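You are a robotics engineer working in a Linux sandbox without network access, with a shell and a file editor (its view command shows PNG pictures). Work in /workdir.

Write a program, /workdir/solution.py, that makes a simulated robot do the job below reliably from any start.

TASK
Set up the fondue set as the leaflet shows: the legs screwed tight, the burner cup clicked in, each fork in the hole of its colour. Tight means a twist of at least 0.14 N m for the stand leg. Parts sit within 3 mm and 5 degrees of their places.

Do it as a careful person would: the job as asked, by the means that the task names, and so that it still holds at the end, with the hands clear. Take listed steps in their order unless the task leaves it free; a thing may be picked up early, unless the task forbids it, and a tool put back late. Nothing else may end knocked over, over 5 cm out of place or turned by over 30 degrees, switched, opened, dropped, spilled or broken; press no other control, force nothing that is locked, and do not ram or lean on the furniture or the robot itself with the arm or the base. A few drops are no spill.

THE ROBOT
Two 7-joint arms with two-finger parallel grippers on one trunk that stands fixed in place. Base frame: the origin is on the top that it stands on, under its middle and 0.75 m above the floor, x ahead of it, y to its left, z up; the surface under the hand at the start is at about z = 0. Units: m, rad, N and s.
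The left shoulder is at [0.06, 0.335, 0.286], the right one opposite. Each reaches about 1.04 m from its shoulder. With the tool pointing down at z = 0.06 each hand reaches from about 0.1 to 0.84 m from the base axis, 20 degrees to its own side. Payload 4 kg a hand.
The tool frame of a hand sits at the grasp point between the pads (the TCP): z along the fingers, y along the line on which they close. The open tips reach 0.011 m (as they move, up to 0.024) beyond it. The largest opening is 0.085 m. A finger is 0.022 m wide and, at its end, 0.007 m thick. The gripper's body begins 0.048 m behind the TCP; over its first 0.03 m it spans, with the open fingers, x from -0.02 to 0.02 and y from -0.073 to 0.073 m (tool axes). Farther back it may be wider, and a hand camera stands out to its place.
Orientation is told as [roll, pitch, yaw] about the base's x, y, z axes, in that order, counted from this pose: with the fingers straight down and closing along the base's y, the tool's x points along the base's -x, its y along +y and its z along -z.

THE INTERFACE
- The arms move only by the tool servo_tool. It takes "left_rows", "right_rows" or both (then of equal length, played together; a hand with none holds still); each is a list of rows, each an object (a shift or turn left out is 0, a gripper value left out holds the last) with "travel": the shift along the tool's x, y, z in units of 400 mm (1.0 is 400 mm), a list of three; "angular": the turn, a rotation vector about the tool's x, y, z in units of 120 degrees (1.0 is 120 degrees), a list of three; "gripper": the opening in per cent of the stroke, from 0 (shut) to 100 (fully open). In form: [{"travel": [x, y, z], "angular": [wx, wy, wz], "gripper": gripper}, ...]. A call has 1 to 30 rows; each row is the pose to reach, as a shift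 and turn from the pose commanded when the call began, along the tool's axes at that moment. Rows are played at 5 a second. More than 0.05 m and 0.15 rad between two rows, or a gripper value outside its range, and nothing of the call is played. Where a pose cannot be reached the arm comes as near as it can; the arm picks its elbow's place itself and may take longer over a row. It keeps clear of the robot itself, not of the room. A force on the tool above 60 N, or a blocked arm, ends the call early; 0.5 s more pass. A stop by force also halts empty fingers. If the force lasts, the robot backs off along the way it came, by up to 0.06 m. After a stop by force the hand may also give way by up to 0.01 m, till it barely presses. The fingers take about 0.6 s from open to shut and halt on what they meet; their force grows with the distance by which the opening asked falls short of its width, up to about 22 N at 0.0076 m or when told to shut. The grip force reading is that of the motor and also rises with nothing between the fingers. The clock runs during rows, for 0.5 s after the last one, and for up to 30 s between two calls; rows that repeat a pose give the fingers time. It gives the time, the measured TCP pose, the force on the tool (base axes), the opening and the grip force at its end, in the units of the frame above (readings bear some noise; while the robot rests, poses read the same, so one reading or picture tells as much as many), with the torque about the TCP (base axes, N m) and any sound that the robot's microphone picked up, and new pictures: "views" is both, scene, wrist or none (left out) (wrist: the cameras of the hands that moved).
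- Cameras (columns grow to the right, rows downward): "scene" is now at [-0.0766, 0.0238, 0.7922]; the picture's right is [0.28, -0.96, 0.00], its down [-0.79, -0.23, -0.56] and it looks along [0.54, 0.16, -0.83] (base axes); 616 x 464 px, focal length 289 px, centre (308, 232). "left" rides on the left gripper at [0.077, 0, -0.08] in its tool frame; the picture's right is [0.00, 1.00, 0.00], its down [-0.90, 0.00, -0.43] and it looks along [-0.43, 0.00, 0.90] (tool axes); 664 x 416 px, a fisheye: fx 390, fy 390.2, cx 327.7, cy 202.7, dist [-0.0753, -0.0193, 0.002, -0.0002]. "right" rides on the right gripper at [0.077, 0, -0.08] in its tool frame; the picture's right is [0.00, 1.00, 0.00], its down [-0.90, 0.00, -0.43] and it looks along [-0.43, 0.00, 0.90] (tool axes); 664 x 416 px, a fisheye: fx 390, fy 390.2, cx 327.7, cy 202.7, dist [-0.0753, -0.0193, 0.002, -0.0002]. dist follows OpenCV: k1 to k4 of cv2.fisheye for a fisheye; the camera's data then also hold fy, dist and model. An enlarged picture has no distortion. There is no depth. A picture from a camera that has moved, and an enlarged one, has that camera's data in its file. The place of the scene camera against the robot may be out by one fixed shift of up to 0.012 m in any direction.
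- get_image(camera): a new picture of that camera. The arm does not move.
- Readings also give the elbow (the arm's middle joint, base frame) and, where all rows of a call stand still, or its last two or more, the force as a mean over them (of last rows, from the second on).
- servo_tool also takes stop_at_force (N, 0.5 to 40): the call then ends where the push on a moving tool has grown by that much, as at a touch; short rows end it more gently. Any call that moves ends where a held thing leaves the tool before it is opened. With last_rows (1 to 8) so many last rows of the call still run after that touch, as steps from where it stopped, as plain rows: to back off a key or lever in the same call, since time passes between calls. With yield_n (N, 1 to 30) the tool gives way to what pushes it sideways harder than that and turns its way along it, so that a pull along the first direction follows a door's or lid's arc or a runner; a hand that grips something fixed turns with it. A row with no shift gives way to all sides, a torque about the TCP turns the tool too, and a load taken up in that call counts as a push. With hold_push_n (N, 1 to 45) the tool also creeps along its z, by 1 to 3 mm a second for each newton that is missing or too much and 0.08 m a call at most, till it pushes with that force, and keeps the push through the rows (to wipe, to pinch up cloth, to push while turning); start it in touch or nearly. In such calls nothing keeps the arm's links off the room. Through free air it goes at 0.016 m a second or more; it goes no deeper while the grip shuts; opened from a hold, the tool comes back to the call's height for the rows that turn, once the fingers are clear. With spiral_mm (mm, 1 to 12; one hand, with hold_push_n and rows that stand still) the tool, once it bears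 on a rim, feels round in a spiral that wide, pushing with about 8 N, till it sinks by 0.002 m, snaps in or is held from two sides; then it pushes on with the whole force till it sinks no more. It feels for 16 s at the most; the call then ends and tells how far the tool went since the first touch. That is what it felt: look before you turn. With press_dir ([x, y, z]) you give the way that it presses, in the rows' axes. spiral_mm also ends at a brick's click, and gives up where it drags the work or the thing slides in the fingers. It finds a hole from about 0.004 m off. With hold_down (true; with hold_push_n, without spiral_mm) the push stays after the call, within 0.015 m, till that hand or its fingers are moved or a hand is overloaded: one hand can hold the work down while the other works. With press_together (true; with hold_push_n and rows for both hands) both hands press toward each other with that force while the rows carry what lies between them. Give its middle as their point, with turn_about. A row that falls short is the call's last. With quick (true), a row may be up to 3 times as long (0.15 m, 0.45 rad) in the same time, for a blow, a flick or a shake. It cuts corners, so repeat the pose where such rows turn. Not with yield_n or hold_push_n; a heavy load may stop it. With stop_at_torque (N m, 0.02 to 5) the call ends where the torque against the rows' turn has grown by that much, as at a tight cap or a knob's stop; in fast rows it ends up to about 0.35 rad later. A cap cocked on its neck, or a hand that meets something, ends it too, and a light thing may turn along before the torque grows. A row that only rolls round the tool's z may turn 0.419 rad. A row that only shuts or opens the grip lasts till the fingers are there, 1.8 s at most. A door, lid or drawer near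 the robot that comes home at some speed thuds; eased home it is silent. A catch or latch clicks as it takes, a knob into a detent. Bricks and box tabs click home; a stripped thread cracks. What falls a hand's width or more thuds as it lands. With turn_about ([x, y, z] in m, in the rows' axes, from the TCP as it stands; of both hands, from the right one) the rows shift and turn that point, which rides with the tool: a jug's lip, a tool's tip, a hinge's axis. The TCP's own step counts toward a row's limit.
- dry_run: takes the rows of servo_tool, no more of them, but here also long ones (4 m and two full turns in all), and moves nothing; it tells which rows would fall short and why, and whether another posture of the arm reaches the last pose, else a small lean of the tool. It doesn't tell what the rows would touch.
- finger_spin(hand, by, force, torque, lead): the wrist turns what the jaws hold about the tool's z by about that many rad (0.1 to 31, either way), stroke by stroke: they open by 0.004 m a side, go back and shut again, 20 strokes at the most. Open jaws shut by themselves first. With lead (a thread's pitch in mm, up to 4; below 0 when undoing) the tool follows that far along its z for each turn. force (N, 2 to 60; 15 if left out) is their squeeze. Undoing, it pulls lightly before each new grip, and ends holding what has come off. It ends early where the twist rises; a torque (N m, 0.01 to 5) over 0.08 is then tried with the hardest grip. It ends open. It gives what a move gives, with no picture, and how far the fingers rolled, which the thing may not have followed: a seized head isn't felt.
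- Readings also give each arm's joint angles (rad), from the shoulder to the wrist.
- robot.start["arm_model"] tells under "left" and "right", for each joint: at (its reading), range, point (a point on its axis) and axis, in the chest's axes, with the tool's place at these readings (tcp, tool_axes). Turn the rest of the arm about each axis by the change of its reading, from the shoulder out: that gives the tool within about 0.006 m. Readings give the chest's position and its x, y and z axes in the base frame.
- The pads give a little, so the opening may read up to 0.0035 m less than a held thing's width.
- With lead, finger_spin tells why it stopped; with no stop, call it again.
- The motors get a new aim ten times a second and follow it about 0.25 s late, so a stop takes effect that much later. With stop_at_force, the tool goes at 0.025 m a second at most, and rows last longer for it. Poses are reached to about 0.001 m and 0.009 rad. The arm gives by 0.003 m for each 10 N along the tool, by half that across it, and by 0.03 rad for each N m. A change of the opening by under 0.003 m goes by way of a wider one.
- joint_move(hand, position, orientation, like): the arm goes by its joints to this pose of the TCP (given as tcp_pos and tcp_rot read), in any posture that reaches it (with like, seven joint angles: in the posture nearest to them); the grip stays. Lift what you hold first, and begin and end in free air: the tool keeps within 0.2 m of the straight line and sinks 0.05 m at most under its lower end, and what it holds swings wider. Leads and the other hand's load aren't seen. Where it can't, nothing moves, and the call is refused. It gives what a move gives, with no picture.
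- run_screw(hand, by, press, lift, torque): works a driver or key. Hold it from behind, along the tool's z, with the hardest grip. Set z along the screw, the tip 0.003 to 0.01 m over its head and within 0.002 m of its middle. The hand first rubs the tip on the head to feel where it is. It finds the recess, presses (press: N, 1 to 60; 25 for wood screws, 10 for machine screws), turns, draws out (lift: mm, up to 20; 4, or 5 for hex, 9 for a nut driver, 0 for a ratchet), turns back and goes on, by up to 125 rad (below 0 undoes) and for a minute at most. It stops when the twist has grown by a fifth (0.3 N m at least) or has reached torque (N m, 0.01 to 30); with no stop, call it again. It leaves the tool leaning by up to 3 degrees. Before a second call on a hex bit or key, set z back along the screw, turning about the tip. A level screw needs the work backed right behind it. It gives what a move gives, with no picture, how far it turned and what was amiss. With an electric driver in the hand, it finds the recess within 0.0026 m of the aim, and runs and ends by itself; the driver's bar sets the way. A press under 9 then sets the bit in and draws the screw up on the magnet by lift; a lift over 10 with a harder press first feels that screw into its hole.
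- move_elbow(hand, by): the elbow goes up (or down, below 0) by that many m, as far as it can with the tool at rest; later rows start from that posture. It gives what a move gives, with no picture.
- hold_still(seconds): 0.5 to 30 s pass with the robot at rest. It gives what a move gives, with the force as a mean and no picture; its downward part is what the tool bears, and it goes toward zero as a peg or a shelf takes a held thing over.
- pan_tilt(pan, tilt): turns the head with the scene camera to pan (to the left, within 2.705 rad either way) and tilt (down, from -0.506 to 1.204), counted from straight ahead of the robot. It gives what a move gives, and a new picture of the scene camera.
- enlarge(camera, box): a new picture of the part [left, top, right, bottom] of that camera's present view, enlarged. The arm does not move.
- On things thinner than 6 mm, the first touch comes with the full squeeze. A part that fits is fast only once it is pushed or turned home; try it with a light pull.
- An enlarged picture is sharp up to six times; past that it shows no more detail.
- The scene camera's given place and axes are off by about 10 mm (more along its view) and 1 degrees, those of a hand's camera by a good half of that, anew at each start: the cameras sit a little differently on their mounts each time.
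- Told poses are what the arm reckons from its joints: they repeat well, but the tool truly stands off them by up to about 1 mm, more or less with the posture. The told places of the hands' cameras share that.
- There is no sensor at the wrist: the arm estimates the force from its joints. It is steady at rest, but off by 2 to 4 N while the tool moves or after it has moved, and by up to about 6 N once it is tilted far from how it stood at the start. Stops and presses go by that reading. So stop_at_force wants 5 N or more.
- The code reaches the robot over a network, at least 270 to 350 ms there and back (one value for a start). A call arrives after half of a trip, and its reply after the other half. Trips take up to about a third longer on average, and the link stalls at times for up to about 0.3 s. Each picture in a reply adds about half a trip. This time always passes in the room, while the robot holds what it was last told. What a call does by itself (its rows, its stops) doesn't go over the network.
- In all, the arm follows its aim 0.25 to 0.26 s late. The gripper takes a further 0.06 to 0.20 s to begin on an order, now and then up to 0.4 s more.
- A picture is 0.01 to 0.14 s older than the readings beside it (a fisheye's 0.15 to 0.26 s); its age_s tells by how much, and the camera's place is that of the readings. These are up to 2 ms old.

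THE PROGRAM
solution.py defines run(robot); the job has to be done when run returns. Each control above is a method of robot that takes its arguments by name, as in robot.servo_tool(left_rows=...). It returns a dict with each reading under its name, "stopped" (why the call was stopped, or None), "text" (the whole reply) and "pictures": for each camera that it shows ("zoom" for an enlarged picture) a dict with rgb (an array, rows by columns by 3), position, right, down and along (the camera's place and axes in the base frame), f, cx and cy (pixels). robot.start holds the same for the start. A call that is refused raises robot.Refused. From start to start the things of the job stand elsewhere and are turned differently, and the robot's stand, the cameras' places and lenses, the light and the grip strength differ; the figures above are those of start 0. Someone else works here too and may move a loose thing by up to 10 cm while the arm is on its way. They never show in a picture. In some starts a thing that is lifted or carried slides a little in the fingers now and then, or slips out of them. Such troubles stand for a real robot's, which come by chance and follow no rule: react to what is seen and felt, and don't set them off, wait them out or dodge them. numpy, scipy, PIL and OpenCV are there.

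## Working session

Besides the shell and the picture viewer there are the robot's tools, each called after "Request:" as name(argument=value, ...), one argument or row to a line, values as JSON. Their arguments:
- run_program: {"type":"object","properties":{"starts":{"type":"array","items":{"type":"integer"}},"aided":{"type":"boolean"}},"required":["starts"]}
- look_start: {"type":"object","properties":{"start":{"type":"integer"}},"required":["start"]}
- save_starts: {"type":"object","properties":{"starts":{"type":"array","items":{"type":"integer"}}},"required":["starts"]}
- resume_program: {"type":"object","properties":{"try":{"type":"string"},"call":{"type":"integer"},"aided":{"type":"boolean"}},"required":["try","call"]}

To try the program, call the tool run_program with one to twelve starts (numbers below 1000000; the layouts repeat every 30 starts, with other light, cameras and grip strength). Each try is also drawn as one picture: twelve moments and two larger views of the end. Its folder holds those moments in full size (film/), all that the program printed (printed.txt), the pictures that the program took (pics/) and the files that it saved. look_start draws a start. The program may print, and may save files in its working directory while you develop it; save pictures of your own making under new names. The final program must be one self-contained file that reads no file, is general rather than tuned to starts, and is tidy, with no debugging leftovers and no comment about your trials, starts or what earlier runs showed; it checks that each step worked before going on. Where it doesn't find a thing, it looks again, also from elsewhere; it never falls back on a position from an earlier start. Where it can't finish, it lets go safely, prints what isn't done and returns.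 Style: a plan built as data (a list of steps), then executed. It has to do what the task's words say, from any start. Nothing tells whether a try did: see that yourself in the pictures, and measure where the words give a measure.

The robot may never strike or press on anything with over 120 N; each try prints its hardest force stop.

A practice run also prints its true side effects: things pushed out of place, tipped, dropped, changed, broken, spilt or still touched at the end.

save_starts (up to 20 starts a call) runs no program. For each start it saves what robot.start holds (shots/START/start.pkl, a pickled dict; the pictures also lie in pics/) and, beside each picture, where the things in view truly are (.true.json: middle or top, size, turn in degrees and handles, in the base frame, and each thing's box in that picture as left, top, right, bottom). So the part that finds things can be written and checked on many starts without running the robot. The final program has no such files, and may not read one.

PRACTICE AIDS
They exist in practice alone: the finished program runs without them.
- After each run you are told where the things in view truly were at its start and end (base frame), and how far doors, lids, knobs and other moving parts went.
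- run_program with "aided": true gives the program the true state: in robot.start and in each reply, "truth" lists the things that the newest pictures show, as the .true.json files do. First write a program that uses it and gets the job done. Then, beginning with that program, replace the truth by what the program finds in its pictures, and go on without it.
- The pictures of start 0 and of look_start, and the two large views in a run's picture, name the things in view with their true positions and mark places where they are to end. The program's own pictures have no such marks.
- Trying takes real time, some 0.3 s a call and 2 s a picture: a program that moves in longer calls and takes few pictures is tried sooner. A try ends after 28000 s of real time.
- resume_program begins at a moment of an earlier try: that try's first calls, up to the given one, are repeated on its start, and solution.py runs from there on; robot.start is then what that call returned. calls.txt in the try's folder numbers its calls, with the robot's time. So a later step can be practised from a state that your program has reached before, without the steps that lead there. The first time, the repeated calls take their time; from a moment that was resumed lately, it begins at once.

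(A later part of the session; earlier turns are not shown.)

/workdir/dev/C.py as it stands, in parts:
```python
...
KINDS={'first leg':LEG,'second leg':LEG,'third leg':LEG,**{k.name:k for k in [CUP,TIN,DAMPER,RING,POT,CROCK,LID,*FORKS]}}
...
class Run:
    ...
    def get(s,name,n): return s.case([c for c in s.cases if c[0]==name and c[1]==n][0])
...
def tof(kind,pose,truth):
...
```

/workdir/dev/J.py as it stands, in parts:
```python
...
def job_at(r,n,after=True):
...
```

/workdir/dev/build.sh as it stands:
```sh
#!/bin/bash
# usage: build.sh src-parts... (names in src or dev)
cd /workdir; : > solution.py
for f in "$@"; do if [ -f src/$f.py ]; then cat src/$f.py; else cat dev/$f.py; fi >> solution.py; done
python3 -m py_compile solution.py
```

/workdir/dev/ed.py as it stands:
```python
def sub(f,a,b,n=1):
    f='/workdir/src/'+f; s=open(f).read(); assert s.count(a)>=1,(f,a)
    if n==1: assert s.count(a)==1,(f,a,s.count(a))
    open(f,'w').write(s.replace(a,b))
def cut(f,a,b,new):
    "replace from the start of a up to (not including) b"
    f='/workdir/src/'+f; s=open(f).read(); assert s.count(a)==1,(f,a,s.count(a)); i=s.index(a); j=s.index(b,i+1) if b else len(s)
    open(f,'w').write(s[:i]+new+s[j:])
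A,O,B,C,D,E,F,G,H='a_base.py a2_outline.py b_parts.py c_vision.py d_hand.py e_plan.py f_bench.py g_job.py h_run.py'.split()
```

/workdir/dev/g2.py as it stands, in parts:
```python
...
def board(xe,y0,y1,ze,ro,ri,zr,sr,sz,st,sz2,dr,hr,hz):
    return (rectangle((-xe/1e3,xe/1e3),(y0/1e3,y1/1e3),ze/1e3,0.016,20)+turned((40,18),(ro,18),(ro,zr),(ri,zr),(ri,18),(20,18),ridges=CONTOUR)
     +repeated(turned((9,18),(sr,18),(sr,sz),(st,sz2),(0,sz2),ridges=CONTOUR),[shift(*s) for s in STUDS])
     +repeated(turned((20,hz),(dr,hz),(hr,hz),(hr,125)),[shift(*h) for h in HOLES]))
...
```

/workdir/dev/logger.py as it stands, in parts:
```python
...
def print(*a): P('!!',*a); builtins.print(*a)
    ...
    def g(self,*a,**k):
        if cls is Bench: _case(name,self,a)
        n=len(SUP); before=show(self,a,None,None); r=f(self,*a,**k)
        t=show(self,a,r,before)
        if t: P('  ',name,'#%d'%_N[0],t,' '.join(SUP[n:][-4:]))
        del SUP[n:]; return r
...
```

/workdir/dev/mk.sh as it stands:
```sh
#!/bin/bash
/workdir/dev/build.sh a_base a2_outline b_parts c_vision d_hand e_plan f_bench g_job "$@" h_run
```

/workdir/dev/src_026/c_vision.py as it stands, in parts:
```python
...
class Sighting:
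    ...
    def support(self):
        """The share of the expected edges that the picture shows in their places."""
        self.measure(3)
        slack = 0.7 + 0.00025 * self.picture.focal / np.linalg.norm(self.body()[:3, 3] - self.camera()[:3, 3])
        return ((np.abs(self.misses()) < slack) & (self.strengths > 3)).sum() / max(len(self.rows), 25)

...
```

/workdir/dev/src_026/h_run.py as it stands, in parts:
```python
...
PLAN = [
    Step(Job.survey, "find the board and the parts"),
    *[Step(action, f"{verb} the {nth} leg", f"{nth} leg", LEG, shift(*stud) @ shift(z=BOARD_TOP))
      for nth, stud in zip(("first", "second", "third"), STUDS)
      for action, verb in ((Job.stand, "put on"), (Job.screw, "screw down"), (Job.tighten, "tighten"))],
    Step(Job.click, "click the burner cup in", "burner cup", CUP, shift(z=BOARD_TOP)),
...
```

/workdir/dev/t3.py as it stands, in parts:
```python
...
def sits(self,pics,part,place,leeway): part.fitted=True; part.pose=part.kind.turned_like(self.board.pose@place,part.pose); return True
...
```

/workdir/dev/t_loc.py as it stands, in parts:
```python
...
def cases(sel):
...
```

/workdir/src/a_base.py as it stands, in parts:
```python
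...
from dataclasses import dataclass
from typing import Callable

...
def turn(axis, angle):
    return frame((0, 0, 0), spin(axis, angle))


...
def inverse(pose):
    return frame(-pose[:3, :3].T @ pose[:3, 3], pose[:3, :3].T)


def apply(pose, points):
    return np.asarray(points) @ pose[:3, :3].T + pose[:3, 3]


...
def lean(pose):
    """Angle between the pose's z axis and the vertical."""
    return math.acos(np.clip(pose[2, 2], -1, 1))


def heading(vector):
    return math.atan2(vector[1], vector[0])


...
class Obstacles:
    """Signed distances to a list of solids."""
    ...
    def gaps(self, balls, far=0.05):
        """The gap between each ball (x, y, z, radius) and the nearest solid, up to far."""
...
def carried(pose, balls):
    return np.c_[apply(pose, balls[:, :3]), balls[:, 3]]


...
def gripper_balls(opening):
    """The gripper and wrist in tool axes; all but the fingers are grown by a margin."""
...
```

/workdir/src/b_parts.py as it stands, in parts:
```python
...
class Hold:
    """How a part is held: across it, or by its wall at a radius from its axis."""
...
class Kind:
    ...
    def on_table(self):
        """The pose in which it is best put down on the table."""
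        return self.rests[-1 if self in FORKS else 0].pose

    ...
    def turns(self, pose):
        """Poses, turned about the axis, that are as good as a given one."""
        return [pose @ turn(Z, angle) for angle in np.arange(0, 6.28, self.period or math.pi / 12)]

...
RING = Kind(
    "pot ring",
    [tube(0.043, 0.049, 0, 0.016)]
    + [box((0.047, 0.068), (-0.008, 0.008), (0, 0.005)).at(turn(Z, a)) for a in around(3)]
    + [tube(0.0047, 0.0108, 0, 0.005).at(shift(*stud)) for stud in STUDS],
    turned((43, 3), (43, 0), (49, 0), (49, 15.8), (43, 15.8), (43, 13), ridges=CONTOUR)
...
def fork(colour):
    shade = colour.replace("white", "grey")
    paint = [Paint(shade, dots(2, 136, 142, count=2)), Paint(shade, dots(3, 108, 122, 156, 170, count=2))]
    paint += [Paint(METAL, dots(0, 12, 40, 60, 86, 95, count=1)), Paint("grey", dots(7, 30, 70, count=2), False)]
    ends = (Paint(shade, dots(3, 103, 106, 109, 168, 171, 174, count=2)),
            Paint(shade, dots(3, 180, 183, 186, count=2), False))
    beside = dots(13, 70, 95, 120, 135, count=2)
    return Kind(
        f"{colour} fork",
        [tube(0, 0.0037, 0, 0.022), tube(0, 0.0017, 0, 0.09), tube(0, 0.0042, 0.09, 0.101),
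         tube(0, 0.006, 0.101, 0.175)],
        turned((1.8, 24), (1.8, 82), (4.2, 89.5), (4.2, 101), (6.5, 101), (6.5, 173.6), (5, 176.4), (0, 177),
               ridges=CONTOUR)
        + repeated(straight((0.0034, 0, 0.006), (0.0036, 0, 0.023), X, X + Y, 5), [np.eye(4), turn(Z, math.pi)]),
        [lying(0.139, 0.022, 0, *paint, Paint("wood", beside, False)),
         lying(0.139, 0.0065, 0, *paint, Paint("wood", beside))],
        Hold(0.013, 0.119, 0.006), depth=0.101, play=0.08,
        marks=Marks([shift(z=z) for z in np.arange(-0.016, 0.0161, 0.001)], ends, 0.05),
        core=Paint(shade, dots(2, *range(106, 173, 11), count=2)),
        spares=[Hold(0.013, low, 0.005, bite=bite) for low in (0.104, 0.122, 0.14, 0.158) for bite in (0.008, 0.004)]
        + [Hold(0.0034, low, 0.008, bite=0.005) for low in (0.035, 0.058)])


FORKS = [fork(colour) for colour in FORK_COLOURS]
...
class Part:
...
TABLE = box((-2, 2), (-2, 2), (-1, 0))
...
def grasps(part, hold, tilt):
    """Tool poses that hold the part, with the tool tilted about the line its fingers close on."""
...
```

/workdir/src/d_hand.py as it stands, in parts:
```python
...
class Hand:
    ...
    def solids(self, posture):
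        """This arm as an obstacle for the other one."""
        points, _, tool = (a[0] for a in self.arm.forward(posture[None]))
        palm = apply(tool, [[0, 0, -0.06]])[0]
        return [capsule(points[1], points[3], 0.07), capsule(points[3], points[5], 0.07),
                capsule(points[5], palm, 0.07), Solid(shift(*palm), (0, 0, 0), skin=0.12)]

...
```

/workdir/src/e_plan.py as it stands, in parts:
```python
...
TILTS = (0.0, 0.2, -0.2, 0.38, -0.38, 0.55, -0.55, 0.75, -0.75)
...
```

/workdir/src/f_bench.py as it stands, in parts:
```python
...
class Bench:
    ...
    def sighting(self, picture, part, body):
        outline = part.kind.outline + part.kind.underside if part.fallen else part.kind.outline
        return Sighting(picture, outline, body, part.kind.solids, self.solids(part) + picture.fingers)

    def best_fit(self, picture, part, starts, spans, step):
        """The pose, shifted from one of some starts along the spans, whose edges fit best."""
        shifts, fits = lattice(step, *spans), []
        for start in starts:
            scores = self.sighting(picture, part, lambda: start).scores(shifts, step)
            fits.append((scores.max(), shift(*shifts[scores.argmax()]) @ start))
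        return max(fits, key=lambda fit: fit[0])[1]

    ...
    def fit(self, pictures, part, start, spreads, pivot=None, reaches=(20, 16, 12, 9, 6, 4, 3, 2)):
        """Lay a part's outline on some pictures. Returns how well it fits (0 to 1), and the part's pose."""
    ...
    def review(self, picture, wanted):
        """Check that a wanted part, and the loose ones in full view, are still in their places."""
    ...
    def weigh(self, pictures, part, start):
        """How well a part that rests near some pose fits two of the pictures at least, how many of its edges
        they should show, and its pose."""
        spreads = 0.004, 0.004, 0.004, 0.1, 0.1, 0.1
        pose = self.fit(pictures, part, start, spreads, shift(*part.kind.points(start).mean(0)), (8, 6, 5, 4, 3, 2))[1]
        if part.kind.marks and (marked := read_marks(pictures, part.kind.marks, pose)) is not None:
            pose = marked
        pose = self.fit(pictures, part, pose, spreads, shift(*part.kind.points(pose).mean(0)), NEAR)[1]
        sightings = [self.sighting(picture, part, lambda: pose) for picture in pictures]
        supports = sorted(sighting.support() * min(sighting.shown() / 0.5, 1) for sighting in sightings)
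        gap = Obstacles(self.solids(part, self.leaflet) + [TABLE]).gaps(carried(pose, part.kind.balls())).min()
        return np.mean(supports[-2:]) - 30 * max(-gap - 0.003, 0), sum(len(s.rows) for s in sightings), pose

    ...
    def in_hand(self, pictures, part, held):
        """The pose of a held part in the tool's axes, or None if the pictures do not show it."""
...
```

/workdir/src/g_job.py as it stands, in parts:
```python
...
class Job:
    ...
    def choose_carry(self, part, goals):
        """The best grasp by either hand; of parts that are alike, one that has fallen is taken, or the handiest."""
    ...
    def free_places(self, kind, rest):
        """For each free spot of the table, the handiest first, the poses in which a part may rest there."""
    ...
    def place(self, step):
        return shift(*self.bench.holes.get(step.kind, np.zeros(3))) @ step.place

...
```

```bash
cd /workdir/dev; cat > /tmp/x.py <<'E'
from ed import *
sub(A,'from typing import','from itertools import product\nfrom typing import')
sub(F,'''            pose = marked
        pose = self.fit(pictures, part, pose, spreads, shift''','''            pose = marked
        elif part.kind.period:
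            starts = [pose @ turn(Z, angle) for angle in np.arange(0, part.kind.period, 0.05)]
            pose = self.best_fit(pictures[0], part, starts, (), 0.002)
        pose = self.fit(pictures, part, pose, spreads, shift''')
E
PYTHONPATH=.:$PYTHONPATH python3 /tmp/x.py; cat > _a.py <<'E'
from J import *
r=Run('028_start27')
b,(pic,part),t=r.get('review',498); b.review(pic,part); print(part.sure,np.degrees(heading(part.pose[:,0])),tof(RING,part.pose,t)[0]['yaw'])
for n in (488,491,511,514):
    b,(pics,part,held),t=r.get('in_hand',n); h=b.in_hand(pics,part,held); p=pics[0].carrier@h; print(n,np.degrees(heading(p[:,0]))%120,(tof(RING,p,t)[0]['yaw']+90)%120,tof(RING,p,t)[1],b.sighting(pics[0],part,lambda:p).support())
b,a,t=r.get('sits',532); print(b.sits(*a),np.degrees(heading(a[1].pose[:,0]))%120)
r=Run('028_start13'); job=job_at(r,1099); p=job.parts['yellow fork']; b=job.bench
print(job.choose_carry(p,p.kind.turns(b.board.pose@job.place([s for s in PLAN if s.part==p.name][0]))))
c=job.choose_carry(p,sum(job.free_places(p.kind,p.kind.on_table())[:24:4],[])); print(c.cost,c.hold)
E
python3 _a.py; ./mk.sh logger; export OMP_NUM_THREADS=1 OPENBLAS_NUM_THREADS=1; (timeout 560 python3 t3.py a $(seq 0 14) > /tmp/a.txt 2>&1 & timeout 560 python3 t3.py b $(seq 15 29) >/tmp/b.txt 2>&1; wait); cat /tmp/a.txt /tmp/b.txt | paste - - | cut -c1-150
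```

```text
0.8986784140969163 143.90303434845953 54.0
488 114.84281854123428 115.0 [-0.1  0.3  0.4] 0.9578313253012049
491 23.822275232806504 24.0 [-0.1 -0.   0.2] 0.927710843373494
511 115.15599698349878 115.0 [0.6 0.6 0.4] 0.89375
514 113.62104503151437 114.0 [-0.4 -0.3 -0.1] 0.88125
False 108.38654950146199
None
7.076429143990395 Hold(width=0.013, low=0.122, slack=0.005, radius=0.0, slope=0.0, bearings=(np.float64(0.0), np.float64(0.2617993877991494), np.float64(0.5235987755982988), np.float64(0.7853981633974483), np.float64(1.0471975511965976), np.float64(1.3089969389957472), np.float64(1.5707963267948966), np.float64(1.832595714594046), np.float64(2.0943951023931953), np.float64(2.356194490192345), np.float64(2.6179938779914944), np.float64(2.8797932657906435), np.float64(3.141592653589793), np.float64(3.4033920413889427), np.float64(3.665191429188092), np.float64(3.926990816987241), np.float64(4.1887902047863905), np.float64(4.4505895925855405), np.float64(4.71238898038469), np.float64(4.974188368183839), np.float64(5.235987755982989), np.float64(5.497787143782138), np.float64(5.759586531581287), np.float64(6.021385919380436)), bite=0.004)
start 0 16: The fondue set is set up.	   t 1672 calls 390 cpu 28
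start 1 16: The fondue set is set up.	   t 1739 calls 409 cpu 30
start 2 16: The fondue set is set up.	   t 1711 calls 405 cpu 32
start 3 16: The fondue set is set up.	   t 1690 calls 403 cpu 26
start 4 16: The fondue set is set up.	   t 1680 calls 399 cpu 26
start 5 16: The fondue set is set up.	   t 1708 calls 402 cpu 31
start 6 16: The fondue set is set up.	   t 1629 calls 384 cpu 25
start 7 16: The fondue set is set up.	   t 1642 calls 389 cpu 25
start 8 16: The fondue set is set up.	   t 1696 calls 399 cpu 28
start 9 16: The fondue set is set up.	   t 1643 calls 381 cpu 27
start 10 16: The fondue set is set up.	   t 1725 calls 411 cpu 28
start 11 16: The fondue set is set up.	   t 1719 calls 407 cpu 27
start 12 16: The fondue set is set up.	   t 1672 calls 393 cpu 27
start 13 16: The fondue set is set up.	   t 1737 calls 411 cpu 32
start 14 16: The fondue set is set up.	   t 1665 calls 395 cpu 25
start 15 16: The fondue set is set up.	   t 1696 calls 402 cpu 27
start 16 16: The fondue set is set up.	   t 1774 calls 425 cpu 30
start 17 16: The fondue set is set up.	   t 1671 calls 394 cpu 28
start 18 16: The fondue set is set up.	   t 1699 calls 397 cpu 31
start 19 16: The fondue set is set up.	   t 1721 calls 412 cpu 29
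start 20 16: The fondue set is set up.	   t 1701 calls 397 cpu 26
start 21 16: The fondue set is set up.	   t 1672 calls 392 cpu 27
start 22 16: The fondue set is set up.	   t 1676 calls 391 cpu 26
start 23 16: The fondue set is set up.	   t 1705 calls 406 cpu 26
start 24 16: The fondue set is set up.	   t 1709 calls 398 cpu 25
start 25 16: The fondue set is set up.	   t 1642 calls 385 cpu 26
start 26 16: The fondue set is set up.	   t 1748 calls 420 cpu 29
start 27 16: The fondue set is set up.	   t 1659 calls 385 cpu 25
start 28 16: The fondue set is set up.	   t 1658 calls 387 cpu 27
start 29 16: The fondue set is set up.	   t 1757 calls 417 cpu 32
```

```bash
cd /workdir/dev; cat > t_nog.py <<'E'
from J import *
import time
CASES=[('028_start0',764,'purple fork'),('028_start16',664,'yellow fork'),('028_start13',1179,'blue fork'),('028_start8',1039,'white fork')]
def load_case(rn,n,name):
    r=Run(rn); job=job_at(r,n); p=job.parts[name]; b=job.bench; p.fallen=True
    for c in r.cases[:1+[k for k,c in enumerate(r.cases) if c[0]=='pinpoint' and c[1]<n][-1]]:
        if c[0]=='pinpoint' and 'fork' in c[3][1][1]:
            q=[x for x in c[2] if x[0]==c[3][1][1]][0]; qq=Part(q[0],KINDS[q[0]],*q[1:]); b.spent+=qq.solids()[len(qq.kind.solids):]
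    return job,p
if __name__=='__main__':
  for rn,n,name in CASES:
    job,p=load_case(rn,n,name); b=job.bench
    print(rn,name,'tip',apply(inverse(b.board.pose),p.pose[:3,3])*1e3,'end',apply(inverse(b.board.pose)@p.pose,[0,0,.177])*1e3)
    for extra in ([],[Hold(0.0034,low,0.003,bite=0.004) for low in (0.026,0.045,0.066)]+[Hold(0.0074,0.004,0.004,bite=0.004)]):
        p.kind.spares=list(p.kind.spares)+extra; t0=time.time()
        c=job.choose_carry(p,[]); print('  ',c and (c.hand.name,c.cost,c.hold.width,c.hold.low,np.pi-lean(c.tool)),'%.0fs'%(time.time()-t0))
E
python3 t_nog.py
```

```text
028_start0 purple fork tip [119.7 129.2   4.1] end [114.2 -47.2  17.8]
   None 6s
   None 7s
028_start16 yellow fork tip [ -58.9 -193.6    6.4] end [ 118.  -197.9    4.3]
   None 3s
   None 5s
028_start13 blue fork tip [-142.1 -240.5   23.2] end [  33.8 -259.9   26.5]
   None 6s
   None 8s
028_start8 white fork tip [121.8 -96.9   6.5] end [  93.5 -271.6    6.5]
   ('right', np.float64(3.929121635080449), 0.013, 0.158, 0.38000000000000034) 2s
   ('right', np.float64(3.929121635080449), 0.013, 0.158, 0.38000000000000034) 2s
```

```bash
cd /workdir/dev; cat > _a.py <<'E'
from t_nog import *
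for rn,n,name in CASES[:3]:
    job,p=load_case(rn,n,name); b=job.bench; I=inverse(b.board.pose); print(rn)
    for q in b.parts:
        if q.kind in FORKS and not q.fitted: print('   ',q.name,apply(I@q.pose,[[0,0,0],[0,0,.177]]).ravel()*1e3)
    groups={'board':b.board.solids(),'leaflet':b.leaflet.solids(),'spent':b.spent,**{q.name:q.solids() for q in b.parts if q is not p and q.pose is not None},'table':[TABLE],'own':p.solids()}
    groups={k:Obstacles(v) for k,v in groups.items() if v}; res=[]
    for hold in [Hold(0.0034,low,0.003,bite=0.004) for low in (0.026,0.045,0.066)]+[Hold(0.0074,0.004,0.004,bite=0.004)]+[Hold(.013,low,.004,bite=.004) for low in (.104,.122,.14,.158,.168)]:
        best=(-1,)
        for tilt in TILTS:
            for tool in grasps(p,hold,tilt):
                bl=carried(tool,gripper_balls(hold.width+hold.slack)); g={k:o.gaps(bl).min() for k,o in groups.items()}; k=min(g,key=g.get)
                best=max(best,(g[k],k,tilt,tool[2,1]))
        print('  ',hold.width,hold.low,'%.1f %s tilt %.2f roll %.2f'%(best[0]*1e3,*best[1:]))
E
python3 _a.py
```

```text
028_start0
    purple fork [119.7 129.2   4.1 114.2 -47.2  17.8]
   0.0034 0.026 -2.6 board tilt 0.75 roll -0.27
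   0.0034 0.045 -4.3 board tilt 0.00 roll -0.00
   0.0034 0.066 -2.7 board tilt 0.00 roll -0.00
   0.0074 0.004 -0.5 table tilt 0.55 roll -0.27
   0.013 0.104 -6.2 board tilt -0.38 roll 0.15
   0.013 0.122 -6.3 board tilt 0.55 roll 0.15
   0.013 0.14 -6.1 board tilt 0.20 roll -0.00
   0.013 0.158 -3.4 board tilt 0.00 roll -0.00
   0.013 0.168 -2.6 board tilt 0.00 roll -0.00
028_start16
    yellow fork [ -58.9 -193.6    6.4  118.  -197.9    4.3]
    green fork [ -53.3 -396.7   22.   123.7 -394.3   22. ]
    blue fork [ -54.5 -300.4   22.   122.5 -298.6   22. ]
    white fork [ -55.5 -267.8   22.   121.5 -266.3   22. ]
    purple fork [ -53.8 -364.5   22.   123.2 -362.5   22. ]
   0.0034 0.026 -2.2 board tilt 0.75 roll 0.36
   0.0034 0.045 -2.2 board tilt 0.75 roll 0.36
   0.0034 0.066 -2.2 board tilt 0.75 roll -0.36
   0.0074 0.004 -4.2 board tilt 0.55 roll 0.27
   0.013 0.104 -4.1 board tilt 0.00 roll 0.15
   0.013 0.122 -4.1 board tilt 0.00 roll 0.15
   0.013 0.14 -4.0 board tilt 0.75 roll -0.27
   0.013 0.158 -3.2 table tilt 0.20 roll 0.36
   0.013 0.168 -1.8 board tilt 0.75 roll -0.27
028_start13
    blue fork [-142.1 -240.5   23.2   33.8 -259.9   26.5]
    white fork [-141.6 -250.3   22.    34.2 -270.8   22. ]
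    purple fork [-152.6 -346.1   22.    23.2 -366.3   22. ]
   0.0034 0.026 0.2 white fork tilt 0.00 roll 0.36
   0.0034 0.045 -1.3 yellow fork tilt 0.55 roll 0.27
   0.0034 0.066 0.5 white fork tilt 0.75 roll 0.27
   0.0074 0.004 -0.2 white fork tilt 0.00 roll 0.36
   0.013 0.104 -3.1 white fork tilt 0.00 roll 0.15
   0.013 0.122 -3.0 white fork tilt 0.00 roll 0.15
   0.013 0.14 -3.0 white fork tilt 0.00 roll 0.15
   0.013 0.158 -2.7 white fork tilt 0.38 roll -0.27
   0.013 0.168 -0.8 white fork tilt 0.38 roll -0.15
```

```bash
cd /workdir/dev; cat > /tmp/x.py <<'E'
from ed import *
sub(B,"[Hold(0.0034, low, 0.008, bite=0.005) for low in (0.035, 0.058)]","[Hold(0.0034, low, 0.0035, bite=0.004) for low in (0.03, 0.066)]")
E
PYTHONPATH=.:$PYTHONPATH python3 /tmp/x.py; ./mk.sh logger; export OMP_NUM_THREADS=1 OPENBLAS_NUM_THREADS=1; (timeout 500 python3 t4.py a 11 3 all > /tmp/a.txt 2>&1 & timeout 500 python3 t4.py b 12 3 all >/tmp/b.txt 2>&1; wait); cat /tmp/a.txt /tmp/b.txt | awk '{n++} /OK/{ok++} END{print ok"/"n}'; cat /tmp/a.txt /tmp/b.txt | grep -v OK | cut -c1-230;  cat /tmp/a.txt /tmp/b.txt | grep OK | awk '{print gsub(/take/,"")}' | sort | uniq -c
```

```text
31/40
/workdir/dev/t4.py:22: RuntimeWarning: invalid value encountered in arccos
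  h=_pk(self,part,goals); EV.append('take(%s %s tilt %.2f slant %.2f)'%(h.name[0],[id(x) for x in [part.kind.hold,*part.kind.spares]].index(id(self.load.hold)),np.pi-lean(h.pose),np.arccos(-self.load.held[2,2]))); return h
24 lid 147 [  44.0 -129.0   18.0] FAIL it failed too often |  [' no way was found to take hold of the lid.', ' no way was found to take hold of the lid.'] t 49 cpu 35
16 burner cup 180 [ -39.0 -118.0   18.0] FAIL it failed too often |  [' no way was found to take hold of the burner ', ' no way was found to take hold of the burner '] t 49 cpu 91
23 damper 180 [ -27.0 -141.0   18.0] FAIL it failed too often |  [' no way was found to take hold of the damper.', ' no way was found to take hold of the damper.'] t 54 cpu 86
27 pot 86 [25.0 94.0 18.0] FAIL it failed too often |  [' no way was found to take hold of the pot.', ' no way was found to take hold of the pot.'] t 54 cpu 11
14 third leg 93.6 [-307.0 -182.0    0.0] FAIL it failed too often |  [' no way was found to take hold of the third l', ' no way was found to take hold of the third l'] t 57 cpu 31
/workdir/dev/t4.py:22: RuntimeWarning: invalid value encountered in arccos
  h=_pk(self,part,goals); EV.append('take(%s %s tilt %.2f slant %.2f)'%(h.name[0],[id(x) for x in [part.kind.hold,*part.kind.spares]].index(id(self.load.hold)),np.pi-lean(h.pose),np.arccos(-self.load.held[2,2]))); return h
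      6 1
     15 2
     10 3
```

```bash
cd /workdir; ls; ls dev | head -80; wc -l src/*.py; cat dev/mk.sh; cat dev/cfg.py; cat dev/x4.py
```

```text
__pycache__
dev
pics
runs
shots
solution.py
src
start0
v
C.py
J.py
R.py
S.py
V.py
_a.py
_b.py
build.sh
c1.py
cam3.pkl
cfg.py
e1.py
e2.py
e3.py
e4.py
e5.py
e6.py
ed.py
f1.py
g1.py
g2.py
g3.py
g4.py
g5.py
g6.py
g7.py
h1.py
h2.py
h3.py
h4.py
h5.py
h6.py
h7.py
h8.py
kin0.py
lay.py
lib0.py
lib1.py
logger.py
m1.py
m2.py
m3.pkl
m3.py
m4.py
mk.sh
mock.py
model3.py
ortho.py
q006.pkl
seg.sh
sh.py
sheet.py
src_026
t1.py
t2.py
t3.py
t3_nip.py
t3b.py
t3c.py
t3n.py
t4.py
t5.py
t6.py
t_cup.py
t_drop.py
t_drop2.py
t_gam.py
t_ih.py
t_jm.py
t_legs.py
t_loc.py
t_low.py
t_mv.py
t_nip.py
t_nip2.py
t_nip3.py
t_nipall.py
t_nog.py
t_pot.py
t_pot2.py
   109 src/a2_outline.py
   291 src/a_base.py
   289 src/b_parts.py
   279 src/c_vision.py
   191 src/d_hand.py
   214 src/e_plan.py
   317 src/f_bench.py
   582 src/g_job.py
    34 src/h_run.py
  2306 total
#!/bin/bash
/workdir/dev/build.sh a_base a2_outline b_parts c_vision d_hand e_plan f_bench g_job "$@" h_run

SEED=0; STACK=['burner cup','fuel tin','damper','pot ring','pot','crock','lid']; NSTACK=3; NFORK=2


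def run(robot):
    cv2.setNumThreads(1)
    job = Job(robot, PLAN); b = job.bench
    rng = np.random.default_rng(int(abs(robot.start['left_tcp_pos'][0]) * 1e4) + SEED)
    names = [*rng.choice(['first leg', 'second leg', 'third leg'], 1), *rng.choice(STACK, NSTACK, replace=False), *rng.choice([k.name for k in FORKS], NFORK, replace=False)]
    _insert = Job.insert
    def insert(self, place):
        load = self.load; part = load.part; kind = part.kind; hand = load.hand
        if part.name not in names: return _insert(self, place)
        names.remove(part.name)
        here = hand.pose[:3, 3] * [1, 1, 0]; there = (b.board.pose @ place)[:3, 3] * [1, 1, 0]
        ob = Obstacles(job.solids(hand, planning=False) + [SLAB]); balls = np.vstack([gripper_balls(hand.opening), carried(load.held, kind.balls())])
        mode = rng.choice(['lift', 'lift', 'way', 'over']) if kind in FORKS else 'way'
        if mode == 'lift':
            hand.go(shift(*rng.normal(0, .012, 2), -rng.uniform(0, .05)) @ hand.pose @ turn(Z, rng.normal(0, .12)) @ turn(Y, rng.normal(0, .15)))
        elif mode == 'over':
            job.carry_over(place); hand.go(shift(*rng.normal(0, .012, 2), 0) @ hand.pose)
        else:
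            tilt = rng.choice([0, .4, .8]) if kind in (POT, CROCK, LID, *FORKS) else rng.choice([.3, .9, 1.4])
            for _ in range(10):
                at = here + rng.uniform(0, 1) * (there - here); ch = []
                if np.linalg.norm(at - there) > .05 and abs(apply(inverse(b.board.pose), at)[1] + .155) < .045: continue
                for z in np.arange(.15, .33, .02):
                    for y in around(12):
                        for s in (1, -1):
                            t = shift(*at) @ shift(z=z) @ turn(Z, y) @ turn(Y, s * tilt) @ DOWN
                            if ob.gaps(carried(t, balls)).min() > .022: ch += [Choice(c, hand, t, t, q) for q, c in zip(*hand.options([t], ob))]
                    if ch: break
                if (c := cheapest(ch)) and job.route(c): job.travel(c); break
        P('  INJECT', part.name, mode, '#%d' % _N[0], 'at', apply(inverse(b.board.pose), hand.pose[:3, 3]) * 1e3, 'lean %.0f' % np.degrees(lean(hand.pose @ load.held)))
        hand.grip(min(load.hold.width + .025, STROKE)); job.link.call('hold_still', seconds=.5)
        hand.slide(raised(hand.pose, .03)); hand.grip(0); self.check_hold()
        return _insert(self, place)
    Job.insert = insert
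    broken = False
    for step in PLAN:
        if broken and step.part and step.kind not in FORKS: continue
        try: job.do(step)
        except Hopeless as reason:
            P('!! HOPELESS', step.text, reason); job.give_up()
            if not step.part: return
            broken |= step.kind not in FORKS; part = job.parts[step.part]; part.fallen = False; part.fitted = True; job.banned.clear()
            if part.pose is None: part.pose = shift(5, 5)
            job.steps = [s for s in job.steps if s.part != step.part and not (broken and s.kind is LID)]
    P('END')
```

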